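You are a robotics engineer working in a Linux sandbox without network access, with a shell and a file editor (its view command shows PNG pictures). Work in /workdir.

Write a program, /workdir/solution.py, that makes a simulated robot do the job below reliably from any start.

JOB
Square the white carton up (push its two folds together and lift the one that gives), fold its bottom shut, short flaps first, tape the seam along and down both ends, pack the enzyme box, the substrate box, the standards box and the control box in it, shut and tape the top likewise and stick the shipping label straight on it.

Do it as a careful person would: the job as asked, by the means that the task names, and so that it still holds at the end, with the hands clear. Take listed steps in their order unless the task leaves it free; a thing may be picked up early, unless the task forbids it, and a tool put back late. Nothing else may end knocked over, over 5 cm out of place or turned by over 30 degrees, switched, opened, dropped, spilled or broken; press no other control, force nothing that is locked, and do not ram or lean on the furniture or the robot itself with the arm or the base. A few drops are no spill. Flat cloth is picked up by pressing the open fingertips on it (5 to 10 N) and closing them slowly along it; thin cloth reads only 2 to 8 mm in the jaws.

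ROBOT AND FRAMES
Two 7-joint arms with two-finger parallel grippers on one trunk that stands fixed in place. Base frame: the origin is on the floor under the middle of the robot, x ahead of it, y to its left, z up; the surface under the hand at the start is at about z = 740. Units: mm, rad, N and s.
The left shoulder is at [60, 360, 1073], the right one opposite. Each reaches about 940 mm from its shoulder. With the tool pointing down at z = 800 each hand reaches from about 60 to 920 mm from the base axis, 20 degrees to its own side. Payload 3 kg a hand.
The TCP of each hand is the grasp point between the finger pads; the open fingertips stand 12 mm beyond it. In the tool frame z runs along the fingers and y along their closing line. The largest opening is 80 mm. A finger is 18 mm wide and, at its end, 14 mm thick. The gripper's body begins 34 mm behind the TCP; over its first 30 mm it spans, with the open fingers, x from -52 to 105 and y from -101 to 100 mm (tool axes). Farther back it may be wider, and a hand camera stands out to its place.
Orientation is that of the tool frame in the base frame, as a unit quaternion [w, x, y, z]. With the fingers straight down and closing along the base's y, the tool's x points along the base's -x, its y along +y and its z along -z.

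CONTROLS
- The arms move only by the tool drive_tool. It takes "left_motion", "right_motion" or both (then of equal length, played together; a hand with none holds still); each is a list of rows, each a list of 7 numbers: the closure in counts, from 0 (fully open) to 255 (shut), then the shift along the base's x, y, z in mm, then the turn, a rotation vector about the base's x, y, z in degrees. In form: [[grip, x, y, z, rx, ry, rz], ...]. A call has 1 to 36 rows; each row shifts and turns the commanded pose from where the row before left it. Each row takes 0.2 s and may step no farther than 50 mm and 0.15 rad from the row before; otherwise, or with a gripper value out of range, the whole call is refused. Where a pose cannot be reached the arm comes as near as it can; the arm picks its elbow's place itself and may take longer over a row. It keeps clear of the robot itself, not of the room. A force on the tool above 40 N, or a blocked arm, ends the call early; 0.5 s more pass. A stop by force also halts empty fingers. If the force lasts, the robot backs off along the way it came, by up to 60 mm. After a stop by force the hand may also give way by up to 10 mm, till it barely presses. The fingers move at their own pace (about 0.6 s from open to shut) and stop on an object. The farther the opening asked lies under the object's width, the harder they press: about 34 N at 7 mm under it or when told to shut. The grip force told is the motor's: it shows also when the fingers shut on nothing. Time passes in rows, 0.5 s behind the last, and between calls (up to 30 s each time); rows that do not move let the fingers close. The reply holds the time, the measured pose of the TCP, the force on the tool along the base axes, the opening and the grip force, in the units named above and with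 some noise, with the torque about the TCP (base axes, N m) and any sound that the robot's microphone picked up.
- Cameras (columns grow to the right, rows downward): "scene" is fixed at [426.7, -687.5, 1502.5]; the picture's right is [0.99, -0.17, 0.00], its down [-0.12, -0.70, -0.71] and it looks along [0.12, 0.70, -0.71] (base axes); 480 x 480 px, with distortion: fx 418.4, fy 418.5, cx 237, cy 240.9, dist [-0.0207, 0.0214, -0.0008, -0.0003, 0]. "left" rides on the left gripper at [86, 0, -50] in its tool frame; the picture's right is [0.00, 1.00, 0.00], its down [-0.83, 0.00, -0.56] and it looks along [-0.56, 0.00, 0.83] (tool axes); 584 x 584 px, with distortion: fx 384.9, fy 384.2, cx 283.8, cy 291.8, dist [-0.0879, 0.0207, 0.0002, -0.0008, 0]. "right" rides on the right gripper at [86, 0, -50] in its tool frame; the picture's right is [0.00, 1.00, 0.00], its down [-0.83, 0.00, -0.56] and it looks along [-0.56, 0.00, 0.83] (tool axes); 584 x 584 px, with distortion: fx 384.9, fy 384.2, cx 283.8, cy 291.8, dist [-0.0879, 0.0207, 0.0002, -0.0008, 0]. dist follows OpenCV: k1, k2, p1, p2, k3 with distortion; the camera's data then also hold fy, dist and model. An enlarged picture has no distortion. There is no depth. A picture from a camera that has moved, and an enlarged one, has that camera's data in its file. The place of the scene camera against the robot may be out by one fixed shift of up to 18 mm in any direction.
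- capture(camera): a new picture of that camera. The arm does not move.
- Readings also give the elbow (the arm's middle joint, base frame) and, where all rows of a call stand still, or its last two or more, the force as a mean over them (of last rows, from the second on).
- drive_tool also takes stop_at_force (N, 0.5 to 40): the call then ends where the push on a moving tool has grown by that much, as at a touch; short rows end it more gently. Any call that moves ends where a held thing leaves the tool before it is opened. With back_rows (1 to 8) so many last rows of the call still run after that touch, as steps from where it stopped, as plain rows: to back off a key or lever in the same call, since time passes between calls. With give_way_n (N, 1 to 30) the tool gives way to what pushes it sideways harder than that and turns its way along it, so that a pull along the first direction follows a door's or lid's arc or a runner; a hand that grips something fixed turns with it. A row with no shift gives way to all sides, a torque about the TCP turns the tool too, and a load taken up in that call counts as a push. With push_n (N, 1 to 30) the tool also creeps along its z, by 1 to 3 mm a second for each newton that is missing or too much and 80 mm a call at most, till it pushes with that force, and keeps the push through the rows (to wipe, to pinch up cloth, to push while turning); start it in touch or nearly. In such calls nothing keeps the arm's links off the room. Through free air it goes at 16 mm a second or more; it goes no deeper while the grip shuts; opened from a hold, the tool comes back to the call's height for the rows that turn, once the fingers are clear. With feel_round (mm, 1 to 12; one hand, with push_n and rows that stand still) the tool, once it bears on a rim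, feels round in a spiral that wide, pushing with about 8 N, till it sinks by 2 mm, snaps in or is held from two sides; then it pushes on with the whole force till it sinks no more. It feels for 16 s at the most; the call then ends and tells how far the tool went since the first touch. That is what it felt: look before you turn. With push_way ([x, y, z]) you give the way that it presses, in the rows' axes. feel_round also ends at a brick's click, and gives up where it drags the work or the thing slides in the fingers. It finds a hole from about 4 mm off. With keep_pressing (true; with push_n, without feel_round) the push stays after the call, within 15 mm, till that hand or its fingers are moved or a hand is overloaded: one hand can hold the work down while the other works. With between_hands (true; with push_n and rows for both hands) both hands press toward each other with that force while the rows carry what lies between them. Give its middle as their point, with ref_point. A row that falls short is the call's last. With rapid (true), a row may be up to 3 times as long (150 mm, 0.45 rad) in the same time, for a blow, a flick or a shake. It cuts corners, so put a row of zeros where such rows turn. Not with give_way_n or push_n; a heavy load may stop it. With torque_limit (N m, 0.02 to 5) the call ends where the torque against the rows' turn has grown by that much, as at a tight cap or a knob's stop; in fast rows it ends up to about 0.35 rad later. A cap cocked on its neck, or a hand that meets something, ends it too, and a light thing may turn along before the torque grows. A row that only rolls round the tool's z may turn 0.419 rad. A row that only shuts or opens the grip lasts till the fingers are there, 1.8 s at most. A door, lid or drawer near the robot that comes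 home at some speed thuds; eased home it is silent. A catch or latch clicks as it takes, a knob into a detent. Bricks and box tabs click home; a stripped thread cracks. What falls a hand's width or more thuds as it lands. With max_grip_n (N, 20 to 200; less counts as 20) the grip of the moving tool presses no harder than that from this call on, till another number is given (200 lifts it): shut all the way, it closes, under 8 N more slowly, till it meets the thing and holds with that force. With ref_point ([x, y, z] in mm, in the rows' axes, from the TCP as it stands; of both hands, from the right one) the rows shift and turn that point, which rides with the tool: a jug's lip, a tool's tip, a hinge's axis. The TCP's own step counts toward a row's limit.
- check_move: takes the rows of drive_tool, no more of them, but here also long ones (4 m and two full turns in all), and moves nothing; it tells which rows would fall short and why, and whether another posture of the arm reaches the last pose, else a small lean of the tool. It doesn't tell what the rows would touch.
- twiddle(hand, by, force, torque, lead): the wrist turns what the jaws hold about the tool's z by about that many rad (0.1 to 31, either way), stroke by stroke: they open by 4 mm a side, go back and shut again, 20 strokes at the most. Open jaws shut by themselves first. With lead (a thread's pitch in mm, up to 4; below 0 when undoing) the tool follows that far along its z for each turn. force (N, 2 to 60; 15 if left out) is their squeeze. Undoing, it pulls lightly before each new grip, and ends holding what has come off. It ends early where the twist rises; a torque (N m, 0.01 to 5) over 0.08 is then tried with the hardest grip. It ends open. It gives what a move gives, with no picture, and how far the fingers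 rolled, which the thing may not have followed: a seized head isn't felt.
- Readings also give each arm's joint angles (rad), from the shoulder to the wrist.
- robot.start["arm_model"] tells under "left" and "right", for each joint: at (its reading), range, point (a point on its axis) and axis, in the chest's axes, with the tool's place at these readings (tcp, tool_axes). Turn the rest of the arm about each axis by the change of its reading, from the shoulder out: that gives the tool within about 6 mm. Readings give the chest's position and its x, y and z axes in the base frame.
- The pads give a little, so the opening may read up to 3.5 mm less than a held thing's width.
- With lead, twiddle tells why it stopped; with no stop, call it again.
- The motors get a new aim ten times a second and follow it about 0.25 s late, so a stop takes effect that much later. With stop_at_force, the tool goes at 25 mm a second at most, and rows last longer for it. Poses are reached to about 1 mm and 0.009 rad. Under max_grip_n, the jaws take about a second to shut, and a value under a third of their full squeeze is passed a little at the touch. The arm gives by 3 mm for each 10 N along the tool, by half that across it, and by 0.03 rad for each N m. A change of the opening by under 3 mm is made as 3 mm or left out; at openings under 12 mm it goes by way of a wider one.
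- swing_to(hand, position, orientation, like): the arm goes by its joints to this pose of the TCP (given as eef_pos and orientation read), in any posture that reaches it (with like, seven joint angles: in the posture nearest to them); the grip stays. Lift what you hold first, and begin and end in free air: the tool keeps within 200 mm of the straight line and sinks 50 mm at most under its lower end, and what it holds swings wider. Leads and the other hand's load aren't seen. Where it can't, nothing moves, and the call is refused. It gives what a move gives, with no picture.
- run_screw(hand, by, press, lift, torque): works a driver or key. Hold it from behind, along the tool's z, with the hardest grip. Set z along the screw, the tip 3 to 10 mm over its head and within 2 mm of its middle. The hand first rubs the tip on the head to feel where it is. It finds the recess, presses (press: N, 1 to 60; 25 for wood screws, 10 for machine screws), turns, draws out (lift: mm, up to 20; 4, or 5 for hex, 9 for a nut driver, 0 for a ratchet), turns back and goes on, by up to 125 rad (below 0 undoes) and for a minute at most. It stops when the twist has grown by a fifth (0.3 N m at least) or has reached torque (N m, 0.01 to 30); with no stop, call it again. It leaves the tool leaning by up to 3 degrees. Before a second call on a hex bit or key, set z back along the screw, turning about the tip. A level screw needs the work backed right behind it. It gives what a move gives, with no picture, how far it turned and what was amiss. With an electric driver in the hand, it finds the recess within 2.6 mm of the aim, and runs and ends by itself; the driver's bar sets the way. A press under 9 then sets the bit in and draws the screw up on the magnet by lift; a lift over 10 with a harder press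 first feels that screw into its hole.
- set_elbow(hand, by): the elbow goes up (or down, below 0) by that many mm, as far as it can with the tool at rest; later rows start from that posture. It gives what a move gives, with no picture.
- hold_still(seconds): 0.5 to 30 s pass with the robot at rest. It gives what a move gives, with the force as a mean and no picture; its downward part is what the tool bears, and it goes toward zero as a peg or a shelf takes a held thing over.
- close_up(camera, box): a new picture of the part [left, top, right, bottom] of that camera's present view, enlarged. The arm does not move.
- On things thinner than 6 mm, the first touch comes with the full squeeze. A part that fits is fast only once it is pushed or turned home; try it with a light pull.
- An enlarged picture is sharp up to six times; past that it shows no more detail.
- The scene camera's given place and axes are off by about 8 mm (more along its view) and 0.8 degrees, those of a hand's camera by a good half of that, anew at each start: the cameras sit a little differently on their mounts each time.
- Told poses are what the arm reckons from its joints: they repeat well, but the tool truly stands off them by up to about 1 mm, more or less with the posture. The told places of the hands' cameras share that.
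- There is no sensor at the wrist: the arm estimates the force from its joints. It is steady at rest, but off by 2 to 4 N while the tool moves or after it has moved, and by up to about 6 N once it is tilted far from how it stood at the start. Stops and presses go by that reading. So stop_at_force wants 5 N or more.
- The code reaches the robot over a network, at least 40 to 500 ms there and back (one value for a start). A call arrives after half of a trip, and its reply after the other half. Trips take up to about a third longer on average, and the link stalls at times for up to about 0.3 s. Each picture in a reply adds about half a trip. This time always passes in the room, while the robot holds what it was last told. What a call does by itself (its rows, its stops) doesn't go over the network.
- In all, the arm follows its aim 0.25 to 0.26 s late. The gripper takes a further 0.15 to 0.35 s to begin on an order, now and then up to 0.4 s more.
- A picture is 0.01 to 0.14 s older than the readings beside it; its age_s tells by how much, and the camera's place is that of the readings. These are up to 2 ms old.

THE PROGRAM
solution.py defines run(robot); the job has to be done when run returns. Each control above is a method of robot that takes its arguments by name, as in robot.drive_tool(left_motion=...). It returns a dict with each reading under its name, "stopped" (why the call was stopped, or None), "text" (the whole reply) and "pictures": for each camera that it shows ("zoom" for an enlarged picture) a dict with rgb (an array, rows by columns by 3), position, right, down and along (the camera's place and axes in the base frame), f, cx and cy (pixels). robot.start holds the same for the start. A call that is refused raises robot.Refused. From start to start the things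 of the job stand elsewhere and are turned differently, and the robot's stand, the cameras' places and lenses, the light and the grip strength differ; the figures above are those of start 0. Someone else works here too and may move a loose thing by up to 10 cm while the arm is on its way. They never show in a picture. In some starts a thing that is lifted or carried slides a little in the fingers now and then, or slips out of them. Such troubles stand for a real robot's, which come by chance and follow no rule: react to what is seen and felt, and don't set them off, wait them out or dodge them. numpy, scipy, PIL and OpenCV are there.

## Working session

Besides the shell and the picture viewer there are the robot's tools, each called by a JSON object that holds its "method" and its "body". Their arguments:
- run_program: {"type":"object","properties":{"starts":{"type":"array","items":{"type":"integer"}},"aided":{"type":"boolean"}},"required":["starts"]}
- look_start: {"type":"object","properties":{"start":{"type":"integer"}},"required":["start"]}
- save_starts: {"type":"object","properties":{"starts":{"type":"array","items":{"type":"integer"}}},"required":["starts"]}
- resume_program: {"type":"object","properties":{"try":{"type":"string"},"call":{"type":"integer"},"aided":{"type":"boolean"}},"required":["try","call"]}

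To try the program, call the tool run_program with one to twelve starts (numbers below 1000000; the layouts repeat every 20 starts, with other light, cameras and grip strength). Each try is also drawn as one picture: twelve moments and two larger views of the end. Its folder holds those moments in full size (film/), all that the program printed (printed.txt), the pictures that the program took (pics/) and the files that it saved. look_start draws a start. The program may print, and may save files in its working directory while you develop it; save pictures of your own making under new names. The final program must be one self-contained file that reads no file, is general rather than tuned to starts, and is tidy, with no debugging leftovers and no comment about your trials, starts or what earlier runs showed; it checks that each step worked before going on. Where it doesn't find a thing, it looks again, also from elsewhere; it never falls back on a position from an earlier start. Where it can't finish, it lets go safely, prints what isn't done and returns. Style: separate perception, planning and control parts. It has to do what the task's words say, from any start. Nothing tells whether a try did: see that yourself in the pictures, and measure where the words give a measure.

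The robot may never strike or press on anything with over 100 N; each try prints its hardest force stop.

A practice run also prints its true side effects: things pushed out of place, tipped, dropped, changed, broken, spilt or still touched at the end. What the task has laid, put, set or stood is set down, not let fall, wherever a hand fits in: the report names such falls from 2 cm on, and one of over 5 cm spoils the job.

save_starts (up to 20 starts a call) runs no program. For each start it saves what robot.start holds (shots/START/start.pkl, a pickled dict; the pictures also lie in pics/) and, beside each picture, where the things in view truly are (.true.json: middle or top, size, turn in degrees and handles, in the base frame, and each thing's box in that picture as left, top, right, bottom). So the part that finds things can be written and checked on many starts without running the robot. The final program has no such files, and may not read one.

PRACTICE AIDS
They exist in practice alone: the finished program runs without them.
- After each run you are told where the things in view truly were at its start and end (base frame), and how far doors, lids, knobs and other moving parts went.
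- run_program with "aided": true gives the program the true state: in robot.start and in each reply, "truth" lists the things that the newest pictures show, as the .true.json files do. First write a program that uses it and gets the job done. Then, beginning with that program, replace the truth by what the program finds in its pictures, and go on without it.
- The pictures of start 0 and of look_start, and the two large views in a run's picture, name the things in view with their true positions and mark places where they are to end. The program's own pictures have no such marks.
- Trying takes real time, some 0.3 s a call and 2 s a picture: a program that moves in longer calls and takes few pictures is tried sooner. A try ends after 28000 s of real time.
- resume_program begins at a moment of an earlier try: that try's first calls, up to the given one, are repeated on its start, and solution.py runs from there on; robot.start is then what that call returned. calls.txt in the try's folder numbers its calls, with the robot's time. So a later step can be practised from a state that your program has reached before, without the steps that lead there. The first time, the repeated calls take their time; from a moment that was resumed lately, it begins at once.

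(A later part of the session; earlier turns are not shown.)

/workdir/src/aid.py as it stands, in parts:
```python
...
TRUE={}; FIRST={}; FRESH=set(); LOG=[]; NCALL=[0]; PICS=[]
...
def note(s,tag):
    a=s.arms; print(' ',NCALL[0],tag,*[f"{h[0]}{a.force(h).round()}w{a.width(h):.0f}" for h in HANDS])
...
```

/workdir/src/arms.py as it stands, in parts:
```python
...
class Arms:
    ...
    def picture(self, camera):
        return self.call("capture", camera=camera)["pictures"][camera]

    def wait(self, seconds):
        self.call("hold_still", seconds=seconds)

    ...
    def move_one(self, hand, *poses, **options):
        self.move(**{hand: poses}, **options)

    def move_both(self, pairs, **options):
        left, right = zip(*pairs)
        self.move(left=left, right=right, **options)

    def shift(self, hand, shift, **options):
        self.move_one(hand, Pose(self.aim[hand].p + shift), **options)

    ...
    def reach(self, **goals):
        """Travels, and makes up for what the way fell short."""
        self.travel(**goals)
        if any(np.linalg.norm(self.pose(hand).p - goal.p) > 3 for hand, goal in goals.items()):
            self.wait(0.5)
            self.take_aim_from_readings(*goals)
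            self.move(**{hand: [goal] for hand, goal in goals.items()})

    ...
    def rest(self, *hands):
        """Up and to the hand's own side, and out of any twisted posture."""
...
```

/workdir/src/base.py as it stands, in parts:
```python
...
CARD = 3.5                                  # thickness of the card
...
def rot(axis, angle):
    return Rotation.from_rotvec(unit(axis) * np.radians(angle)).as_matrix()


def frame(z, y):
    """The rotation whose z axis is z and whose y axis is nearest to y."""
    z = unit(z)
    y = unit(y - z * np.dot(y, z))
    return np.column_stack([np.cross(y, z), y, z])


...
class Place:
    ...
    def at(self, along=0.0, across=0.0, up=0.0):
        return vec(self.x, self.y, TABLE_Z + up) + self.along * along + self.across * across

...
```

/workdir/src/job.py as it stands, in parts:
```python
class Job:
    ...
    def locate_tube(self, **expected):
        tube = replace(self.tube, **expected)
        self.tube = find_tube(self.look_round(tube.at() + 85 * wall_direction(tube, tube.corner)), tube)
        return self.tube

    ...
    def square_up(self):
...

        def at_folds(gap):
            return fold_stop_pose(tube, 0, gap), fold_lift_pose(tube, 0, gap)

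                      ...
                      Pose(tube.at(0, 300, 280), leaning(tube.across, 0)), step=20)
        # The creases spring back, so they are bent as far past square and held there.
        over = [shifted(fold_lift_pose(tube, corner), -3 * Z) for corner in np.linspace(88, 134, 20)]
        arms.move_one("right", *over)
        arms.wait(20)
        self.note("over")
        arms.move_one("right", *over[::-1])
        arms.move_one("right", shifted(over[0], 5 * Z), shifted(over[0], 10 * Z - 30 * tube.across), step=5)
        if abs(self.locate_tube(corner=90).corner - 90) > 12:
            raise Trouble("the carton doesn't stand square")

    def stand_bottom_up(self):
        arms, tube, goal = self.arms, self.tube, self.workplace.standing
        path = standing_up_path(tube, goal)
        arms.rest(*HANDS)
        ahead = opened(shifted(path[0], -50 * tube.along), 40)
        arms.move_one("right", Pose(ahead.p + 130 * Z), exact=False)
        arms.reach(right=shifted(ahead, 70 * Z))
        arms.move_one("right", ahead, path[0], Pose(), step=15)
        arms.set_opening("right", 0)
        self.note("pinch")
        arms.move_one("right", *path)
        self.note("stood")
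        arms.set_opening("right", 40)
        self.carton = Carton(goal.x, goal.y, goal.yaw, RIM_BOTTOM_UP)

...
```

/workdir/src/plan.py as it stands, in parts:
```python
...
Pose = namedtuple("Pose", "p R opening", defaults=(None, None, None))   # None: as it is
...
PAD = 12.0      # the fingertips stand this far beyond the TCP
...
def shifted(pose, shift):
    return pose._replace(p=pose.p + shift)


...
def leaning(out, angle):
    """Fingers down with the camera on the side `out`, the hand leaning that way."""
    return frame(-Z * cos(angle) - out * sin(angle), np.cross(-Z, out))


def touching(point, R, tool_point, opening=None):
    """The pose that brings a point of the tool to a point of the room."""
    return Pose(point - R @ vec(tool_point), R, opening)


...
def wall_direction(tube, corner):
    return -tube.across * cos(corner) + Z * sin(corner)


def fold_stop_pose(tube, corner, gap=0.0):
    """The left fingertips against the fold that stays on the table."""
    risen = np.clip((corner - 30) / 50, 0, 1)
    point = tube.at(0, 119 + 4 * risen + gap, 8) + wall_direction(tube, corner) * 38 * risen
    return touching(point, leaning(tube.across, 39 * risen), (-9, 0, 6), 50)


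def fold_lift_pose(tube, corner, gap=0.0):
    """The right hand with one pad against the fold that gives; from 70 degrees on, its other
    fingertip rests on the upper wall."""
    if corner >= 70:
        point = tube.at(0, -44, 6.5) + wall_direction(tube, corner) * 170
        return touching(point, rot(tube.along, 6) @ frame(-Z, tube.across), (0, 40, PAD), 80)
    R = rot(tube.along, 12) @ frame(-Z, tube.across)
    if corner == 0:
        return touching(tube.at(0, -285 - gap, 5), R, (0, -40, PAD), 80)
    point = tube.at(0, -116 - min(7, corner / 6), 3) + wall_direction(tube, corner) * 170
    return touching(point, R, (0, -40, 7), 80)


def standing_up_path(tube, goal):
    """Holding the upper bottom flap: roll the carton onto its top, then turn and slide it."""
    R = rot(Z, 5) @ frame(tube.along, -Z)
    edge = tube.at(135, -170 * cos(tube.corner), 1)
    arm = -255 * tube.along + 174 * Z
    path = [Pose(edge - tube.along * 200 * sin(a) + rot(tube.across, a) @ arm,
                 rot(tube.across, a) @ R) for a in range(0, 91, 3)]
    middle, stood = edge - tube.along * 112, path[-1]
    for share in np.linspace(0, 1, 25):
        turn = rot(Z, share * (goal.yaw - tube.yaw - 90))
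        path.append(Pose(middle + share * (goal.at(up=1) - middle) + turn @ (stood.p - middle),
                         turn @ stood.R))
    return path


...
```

View /workdir/tmp/m1.jpg

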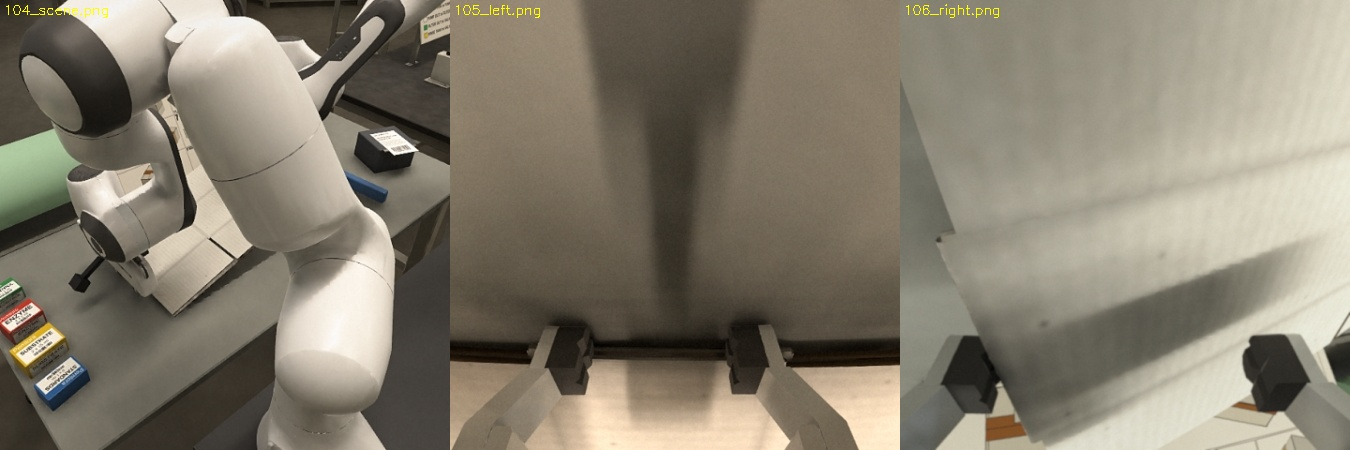

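```bash
cd /workdir
python3 - <<'EOF'
s=open('src/plan.py').read()
a=s.index("def fold_lift_pose"); b=s.index("def standing_up_path")
s=s[:a]+'''def fold_lift_pose(tube, corner, gap=0.0):
    """The right hand with the edge of one pad in the crease of the fold that gives; a flat pad
    would have no lever on it. Towards square its other fingertip comes down on the upper wall."""
    R = rot(tube.along, np.interp(corner, (60, 88), (12, 2.5))) @ frame(-Z, tube.across)
    push = np.interp(corner, (2, 45, 88), (3.5, 1, 0)) - gap
    point = tube.at(0, push - 120, CARD + 0.5) + wall_direction(tube, corner) * 170
    return touching(point, R, (0, -40, PAD), 80)


def upper_wall_pose(tube, corner, up):
    """Both right fingertips on the upper wall."""
    point = tube.at(0, -34, 2 * CARD + up) + wall_direction(tube, corner) * 170
    return touching(point - 6 * tube.across, frame(-Z, tube.across), (0, 40, PAD), 80)


'''+s[b:]
open('src/plan.py','w').write(s)
s=open('src/job.py').read()
a=s.index("        def at_folds(gap)"); b=s.index("        if abs(self.locate_tube(corner=90)")
s=s[:a]+'''        def at_folds(corner, gap=0.0):
            return fold_stop_pose(tube, corner, gap), fold_lift_pose(tube, corner, gap)

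        left, right = at_folds(2, 14)
        arms.reach(left=shifted(left, 110 * Z), right=shifted(right, 110 * Z))
        arms.move_both([at_folds(2, 14)], step=15)
        arms.move_both([at_folds(2)], step=2)
        for corner in (2, 8, 14, 20, 30, 45, 60, 70, 80, 88):
            arms.move_both([at_folds(corner)], step=6, turn=3); arms.picture("right")
            self.note(f"{corner} {TRUE['white carton back wall']['now']} {TRUE['white carton back wall']['centre']}")
        arms.move_one("right", upper_wall_pose(tube, 88, -3), step=2)
        self.note("press")
        arms.move_one("left", Pose(arms.aim["left"].p + 20 * tube.across + 50 * Z),
                      Pose(tube.at(0, 300, 280), leaning(tube.across, 0)), step=20)
        # The creases spring back, so they are bent as far past square and held there.
        over = [upper_wall_pose(tube, corner, -3) for corner in np.linspace(88, 134, 20)]
        arms.move_one("right", *over)
        arms.wait(20)
        self.note("over")
        arms.move_one("right", *over[::-1])
        arms.shift("right", 20 * Z, step=5)
'''+s[b:]
open('src/job.py','w').write(s)
EOF
./b true from 050 square
```

```text
resume 050_start7 59
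```

{"method": "resume_program", "body": {"try": "050_start7", "call": 59, "aided": true}}

```text
start 7: the program ran to its end; ended at 279 s after 58 calls; force stops 0; side effects: none; picture: runs/053_start7/film.png
truly, at the start (base frame, mm): white carton middle [389.0, 288.0, 742.0], turned -55.0 degrees; enzyme box middle [615.0, 343.0, 758.0], turned 159.0 degrees; white carton inside top [352.0, 263.0, 828.0], turned -55.0 degrees; substrate box middle [471.0, 537.0, 759.0], turned -115.0 degrees; standards box middle [368.0, 502.0, 757.0], turned -23.0 degrees; control box middle [667.0, 467.0, 756.0], turned -80.0 degrees; shipping label middle [435.0, -408.0, 815.0], turned -112.0 degrees; white carton back bottom flap middle [410.0, 95.0, 752.0], turned to 0.0 degrees (shut 90.0, open 0.0); white carton back wall middle [487.0, 150.0, 752.0], turned to 178.0 degrees (shut 90.0, open 0.0); blue tape gun middle [482.0, -205.0, 769.0], turned 6.0 degrees; white carton left top flap middle [442.0, 369.0, 749.0], turned to 0.0 degrees (shut 90.0, open 0.0); white carton back top flap middle [563.0, 204.0, 752.0], turned to 0.0 degrees (shut 90.0, open 0.0); white carton left wall middle [369.0, 317.0, 749.0], turned to 2.0 degrees (shut 90.0, open 0.0); white carton front top flap middle [465.0, 342.0, 742.0], turned to 0.0 degrees (shut 90.0, open 0.0); leaflet middle [809.0, 53.0, 873.0], turned -91.0 degrees; white carton front bottom flap middle [312.0, 234.0, 742.0], turned to 0.0 degrees (shut 90.0, open 0.0)
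truly, at the end (base frame, mm): white carton middle [521.0, 234.0, 742.0], turned -90.0 degrees; enzyme box middle [547.0, 597.0, 758.0], turned -79.0 degrees; white carton inside top [477.0, 234.0, 828.0], turned -90.0 degrees; substrate box middle [464.0, 599.0, 759.0], turned -80.0 degrees; standards box middle [380.0, 597.0, 757.0], turned 100.0 degrees; control box middle [632.0, 598.0, 756.0], turned -80.0 degrees; white carton back bottom flap middle [428.0, 238.0, 915.0], turned to 0.1 degrees (shut 90.0, open 0.0); white carton back wall middle [521.0, 238.0, 915.0], turned to 88.5 degrees (shut 90.0, open 0.0); white carton left bottom flap middle [432.0, 358.0, 829.0], turned to 0.0 degrees (shut 90.0, open 0.0); white carton right bottom flap middle [431.0, 114.0, 829.0], turned to -0.0 degrees (shut 90.0, open 0.0); white carton left wall middle [522.0, 358.0, 829.0], turned to 91.5 degrees (shut 90.0, open 0.0); white carton front bottom flap middle [428.0, 234.0, 742.0], turned to 0.1 degrees (shut 90.0, open 0.0); white carton right wall middle [521.0, 114.0, 829.0], turned to 91.5 degrees (shut 90.0, open 0.0); white carton back top flap middle [615.0, 238.0, 915.0], turned to 0.1 degrees (shut 90.0, open 0.0); white carton left top flap middle [611.0, 358.0, 829.0], turned to 0.0 degrees (shut 90.0, open 0.0); white carton right top flap middle [611.0, 114.0, 829.0], turned to 0.1 degrees (shut 90.0, open 0.0)
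truly, parts that move: white carton back bottom flap turns from 90 (shut) to 0 (open) degrees: 0 at the start, 0 to 0.1 on the way, 0.1 at the end; white carton back wall turns from 90 (shut) to 0 (open) degrees: 178 at the start, 45 to 178 on the way, 88.5 at the end; white carton left top flap turns from 90 (shut) to 0 (open) degrees: 0 at the start, 0 to 0 on the way, 0 at the end; white carton back top flap turns from 90 (shut) to 0 (open) degrees: 0 at the start, 0 to 0.1 on the way, 0.1 at the end; white carton left wall turns from 90 (shut) to 0 (open) degrees: 2 at the start, 2 to 135 on the way, 91.5 at the end; white carton front top flap turns from 90 (shut) to 0 (open) degrees: 0 at the start, 0 to 0.1 on the way, 0.1 at the end; white carton front bottom flap turns from 90 (shut) to 0 (open) degrees: 0 at the start, 0 to 0.1 on the way, 0.1 at the end; white carton left bottom flap turns from 90 (shut) to 0 (open) degrees: 0 at the start, 0 to 0 on the way, 0 at the end
square 60 127.7
  64 saw 389.0 288.0 35.0 2.0
  67 drag l[-4.  2. 14.]w59 r[-1. -2. 10.]w60
  73 saw 520.0 246.0 0.0 2.0
  78 2 178.0 [520.0, 77.0, 752.0] l[-3. 11.  4.]w50 r[ 0. -8.  1.]w80
  80 8 178.0 [520.0, 77.0, 762.0] l[-3. 11.  4.]w50 r[ 0. -7. -0.]w80
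  82 14 171.0 [521.0, 79.0, 781.0] l[-3. 11.  4.]w50 r[ 1. -9.  0.]w80
  84 20 161.0 [521.0, 85.0, 801.0] l[-3. 11.  4.]w50 r[ 0. -7.  0.]w80
  86 30 150.8 [521.0, 97.0, 829.0] l[-3. 11.  4.]w50 r[ 0. -7.  1.]w80
  88 45 131.9 [522.0, 122.0, 872.0] l[-1. 13. -3.]w50 r[ -0. -12.   9.]w80
  90 60 112.4 [522.0, 159.0, 907.0] l[ 2. 13. -3.]w50 r[ 1. -6.  8.]w80
  92 70 99.8 [522.0, 187.0, 923.0] l[ 0.  5. -5.]w50 r[-1. -4.  9.]w80
  94 80 99.1 [522.0, 213.0, 913.0] l[-3.  2. -2.]w50 r[ 0. -3. 10.]w80
  96 88 91.0 [522.0, 237.0, 915.0] l[-2.  0. -2.]w50 r[ 1. -1.  8.]w80
  97 press l[-3.  0. -1.]w50 r[-0. -0.  9.]w80
  100 over l[ 2.  1. -1.]w50 r[ 1. -1.  5.]w80
  swing 107 left [-2.2, 0.8, 2.2, 2.4, -0.6, 1.3, -1.0]
  107 saw 521.0 234.0 0.0 91.5
stand 108 260.7
  short 112 right 10 [1.04, 0.56, 0.4, 1.67, -1.22, 1.46, 1.05]
  short 114 right 10 [1.04, 0.56, 0.39, 1.67, -1.23, 1.47, 1.05]
TROUBLE 114 the right hand fell 10 mm short
  114  l[0. 2. 0.]w80 r[ 2. -2.  1.]w40
```

```bash
cd /workdir && python3 - <<'EOF'
s=open('src/plan.py').read()
s=s.replace("np.interp(corner, (60, 88), (12, 2.5))","np.interp(corner, (20, 50), (12, 3))")
s=s.replace("119 + 4 * risen + gap, 8)","np.interp(corner, (2, 45, 88), (119, 122, 126)) + gap, 8)")
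open('src/plan.py','w').write(s)
s=open('src/job.py').read()
a=s.index("        for corner in (2, 8, 14"); b=s.index('        arms.move_one("right", upper_wall_pose(tube, 88, -3)')
s=s[:a]+'''        arms.move_both([at_folds(corner) for corner in (8, 14, 20, 30, 45, 60, 70, 80, 88)], step=6, turn=3)
'''+s[b:]
s=s.replace('''        path = standing_up_path(tube, goal)
''','''        if tube.y > goal.y + 20:        # the right wrist needs room beside the left shoulder
            arms.rest("right")
            behind = fold_stop_pose(tube, 90, 20)
            arms.reach(left=shifted(behind, 180 * Z))
            arms.move_one("left", behind, step=20)
            self.tube = replace(tube, y=goal.y, yaw=0)
            arms.move_one("left", fold_stop_pose(self.tube, 90), fold_stop_pose(self.tube, 90, 30), step=8)
            tube = self.locate_tube()
        path = standing_up_path(tube, goal)
''')
open('src/job.py','w').write(s)
EOF
./b true from 050 square
```

```text
resume 050_start7 59
```

{"method": "resume_program", "body": {"try": "050_start7", "call": 59, "aided": true}}

```text
start 7: the program ran to its end; ended at 178 s after 19 calls; force stops 1, the hardest at 40 N; side effects: none; picture: runs/054_start7/film.png
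truly, at the start (base frame, mm): white carton middle [389.0, 288.0, 742.0], turned -55.0 degrees; enzyme box middle [615.0, 343.0, 758.0], turned 159.0 degrees; white carton inside top [352.0, 263.0, 828.0], turned -55.0 degrees; substrate box middle [471.0, 537.0, 759.0], turned -115.0 degrees; standards box middle [368.0, 502.0, 757.0], turned -23.0 degrees; control box middle [667.0, 467.0, 756.0], turned -80.0 degrees; shipping label middle [435.0, -408.0, 815.0], turned -112.0 degrees; white carton back bottom flap middle [410.0, 95.0, 752.0], turned to 0.0 degrees (shut 90.0, open 0.0); white carton back wall middle [487.0, 150.0, 752.0], turned to 178.0 degrees (shut 90.0, open 0.0); blue tape gun middle [482.0, -205.0, 769.0], turned 6.0 degrees; white carton left top flap middle [442.0, 369.0, 749.0], turned to 0.0 degrees (shut 90.0, open 0.0); white carton back top flap middle [563.0, 204.0, 752.0], turned to 0.0 degrees (shut 90.0, open 0.0); white carton left wall middle [369.0, 317.0, 749.0], turned to 2.0 degrees (shut 90.0, open 0.0); white carton front top flap middle [465.0, 342.0, 742.0], turned to 0.0 degrees (shut 90.0, open 0.0); leaflet middle [809.0, 53.0, 873.0], turned -91.0 degrees; white carton front bottom flap middle [312.0, 234.0, 742.0], turned to 0.0 degrees (shut 90.0, open 0.0)
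truly, at the end (base frame, mm): white carton middle [520.0, 247.0, 742.0], turned -90.0 degrees; enzyme box middle [547.0, 597.0, 758.0], turned -79.0 degrees; substrate box middle [464.0, 599.0, 759.0], turned -80.0 degrees; standards box middle [380.0, 597.0, 757.0], turned 100.0 degrees; control box middle [632.0, 598.0, 756.0], turned -80.0 degrees; shipping label middle [435.0, -408.0, 815.0], turned -112.0 degrees; white carton back wall middle [520.0, 77.0, 752.0], turned to 178.0 degrees (shut 90.0, open 0.0); white carton left wall middle [520.0, 282.0, 749.0], turned to 2.0 degrees (shut 90.0, open 0.0); white carton right bottom flap middle [430.0, 42.0, 745.0], turned to -0.0 degrees (shut 90.0, open 0.0); white carton back bottom flap middle [426.0, 77.0, 752.0], turned to 0.0 degrees (shut 90.0, open 0.0); white carton back top flap middle [614.0, 77.0, 752.0], turned to 0.0 degrees (shut 90.0, open 0.0); white carton left top flap middle [610.0, 282.0, 749.0], turned to 0.0 degrees (shut 90.0, open 0.0); white carton left bottom flap middle [430.0, 282.0, 749.0], turned to 0.0 degrees (shut 90.0, open 0.0); white carton front top flap middle [614.0, 247.0, 742.0], turned to 0.1 degrees (shut 90.0, open 0.0); white carton front bottom flap middle [427.0, 247.0, 742.0], turned to 0.0 degrees (shut 90.0, open 0.0); blue tape gun middle [482.0, -205.0, 769.0], turned 6.0 degrees
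truly, parts that move: white carton back bottom flap turns from 90 (shut) to 0 (open) degrees: 0 at the start, 0 to 0 on the way, 0 at the end; white carton back wall turns from 90 (shut) to 0 (open) degrees: 178 at the start, 178 to 178 on the way, 178 at the end; white carton left top flap turns from 90 (shut) to 0 (open) degrees: 0 at the start, 0 to 0 on the way, 0 at the end; white carton back top flap turns from 90 (shut) to 0 (open) degrees: 0 at the start, 0 to 0 on the way, 0 at the end; white carton left wall turns from 90 (shut) to 0 (open) degrees: 2 at the start, 2 to 2 on the way, 2 at the end; white carton front top flap turns from 90 (shut) to 0 (open) degrees: 0 at the start, 0 to 0.1 on the way, 0.1 at the end; white carton front bottom flap turns from 90 (shut) to 0 (open) degrees: 0 at the start, 0 to 0 on the way, 0 at the end; white carton left bottom flap turns from 90 (shut) to 0 (open) degrees: 0 at the start, 0 to 0 on the way, 0 at the end
square 60 127.7
  64 saw 389.0 288.0 35.0 2.0
  67 drag l[-4.  3. 14.]w59 r[-2. -3. 11.]w60
  73 saw 520.0 247.0 0.0 2.0
TROUBLE 75 the arm stopped: stopped in row 8 (left hand): the force on the tool passed its limit at 40 N (the readings are from after the stop); the commanded pose is now the measured one
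  75  l[-0.  0.  0.]w50 r[ 1. -0. -1.]w80
```

```bash
cd /workdir && ls && wc -l src/*.py && cat b
```

```text
b
dev
mk
p
pics
runs
shots
solution.py
src
start0
tmp
v
   72 src/aid.py
  157 src/arms.py
  136 src/base.py
  437 src/job.py
  322 src/plan.py
   13 src/truesee.py
 1137 total
#!/usr/bin/env python3
"""./b [true] [from RUN STEP] [upto STEP] | ./b final"""
import sys,pickle,base64,glob,json
a=sys.argv[1:]; rd=lambda n:open(f'/workdir/src/{n}.py').read()
s=rd('base')+rd('truesee' if 'true' in a else 'see')+rd('plan')+rd('arms')+rd('job')
if 'final' not in a:
    s+=rd('aid'); FROM=None
    if 'from' in a:
        i=a.index('from'); d=glob.glob(f'/workdir/runs/{a[i+1]}*')[0] if '_' not in a[i+1] else '/workdir/runs/'+a[i+1]; m=pickle.load(open(d+'/log.pkl','rb'))['marks'][a[i+2]]
        FROM=(a[i+2],base64.b64encode(pickle.dumps(m)).decode()); print('resume',d.split('/')[-1],m['call'])
    L=[json.load(open(glob.glob(f'/workdir/runs/03[012]_start{i}/truth.json')[0]))['white carton']['centre'] for i in range(20)]
    s+=f"FROM={FROM!r}\nUPTO={a[a.index('upto')+1] if 'upto' in a else None!r}\nLAYOUTS={L}\n"
    if 'extra' in a: s+=rd('extra')
compile(s,'solution.py','exec'); open('/workdir/solution.py','w').write(s)
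```

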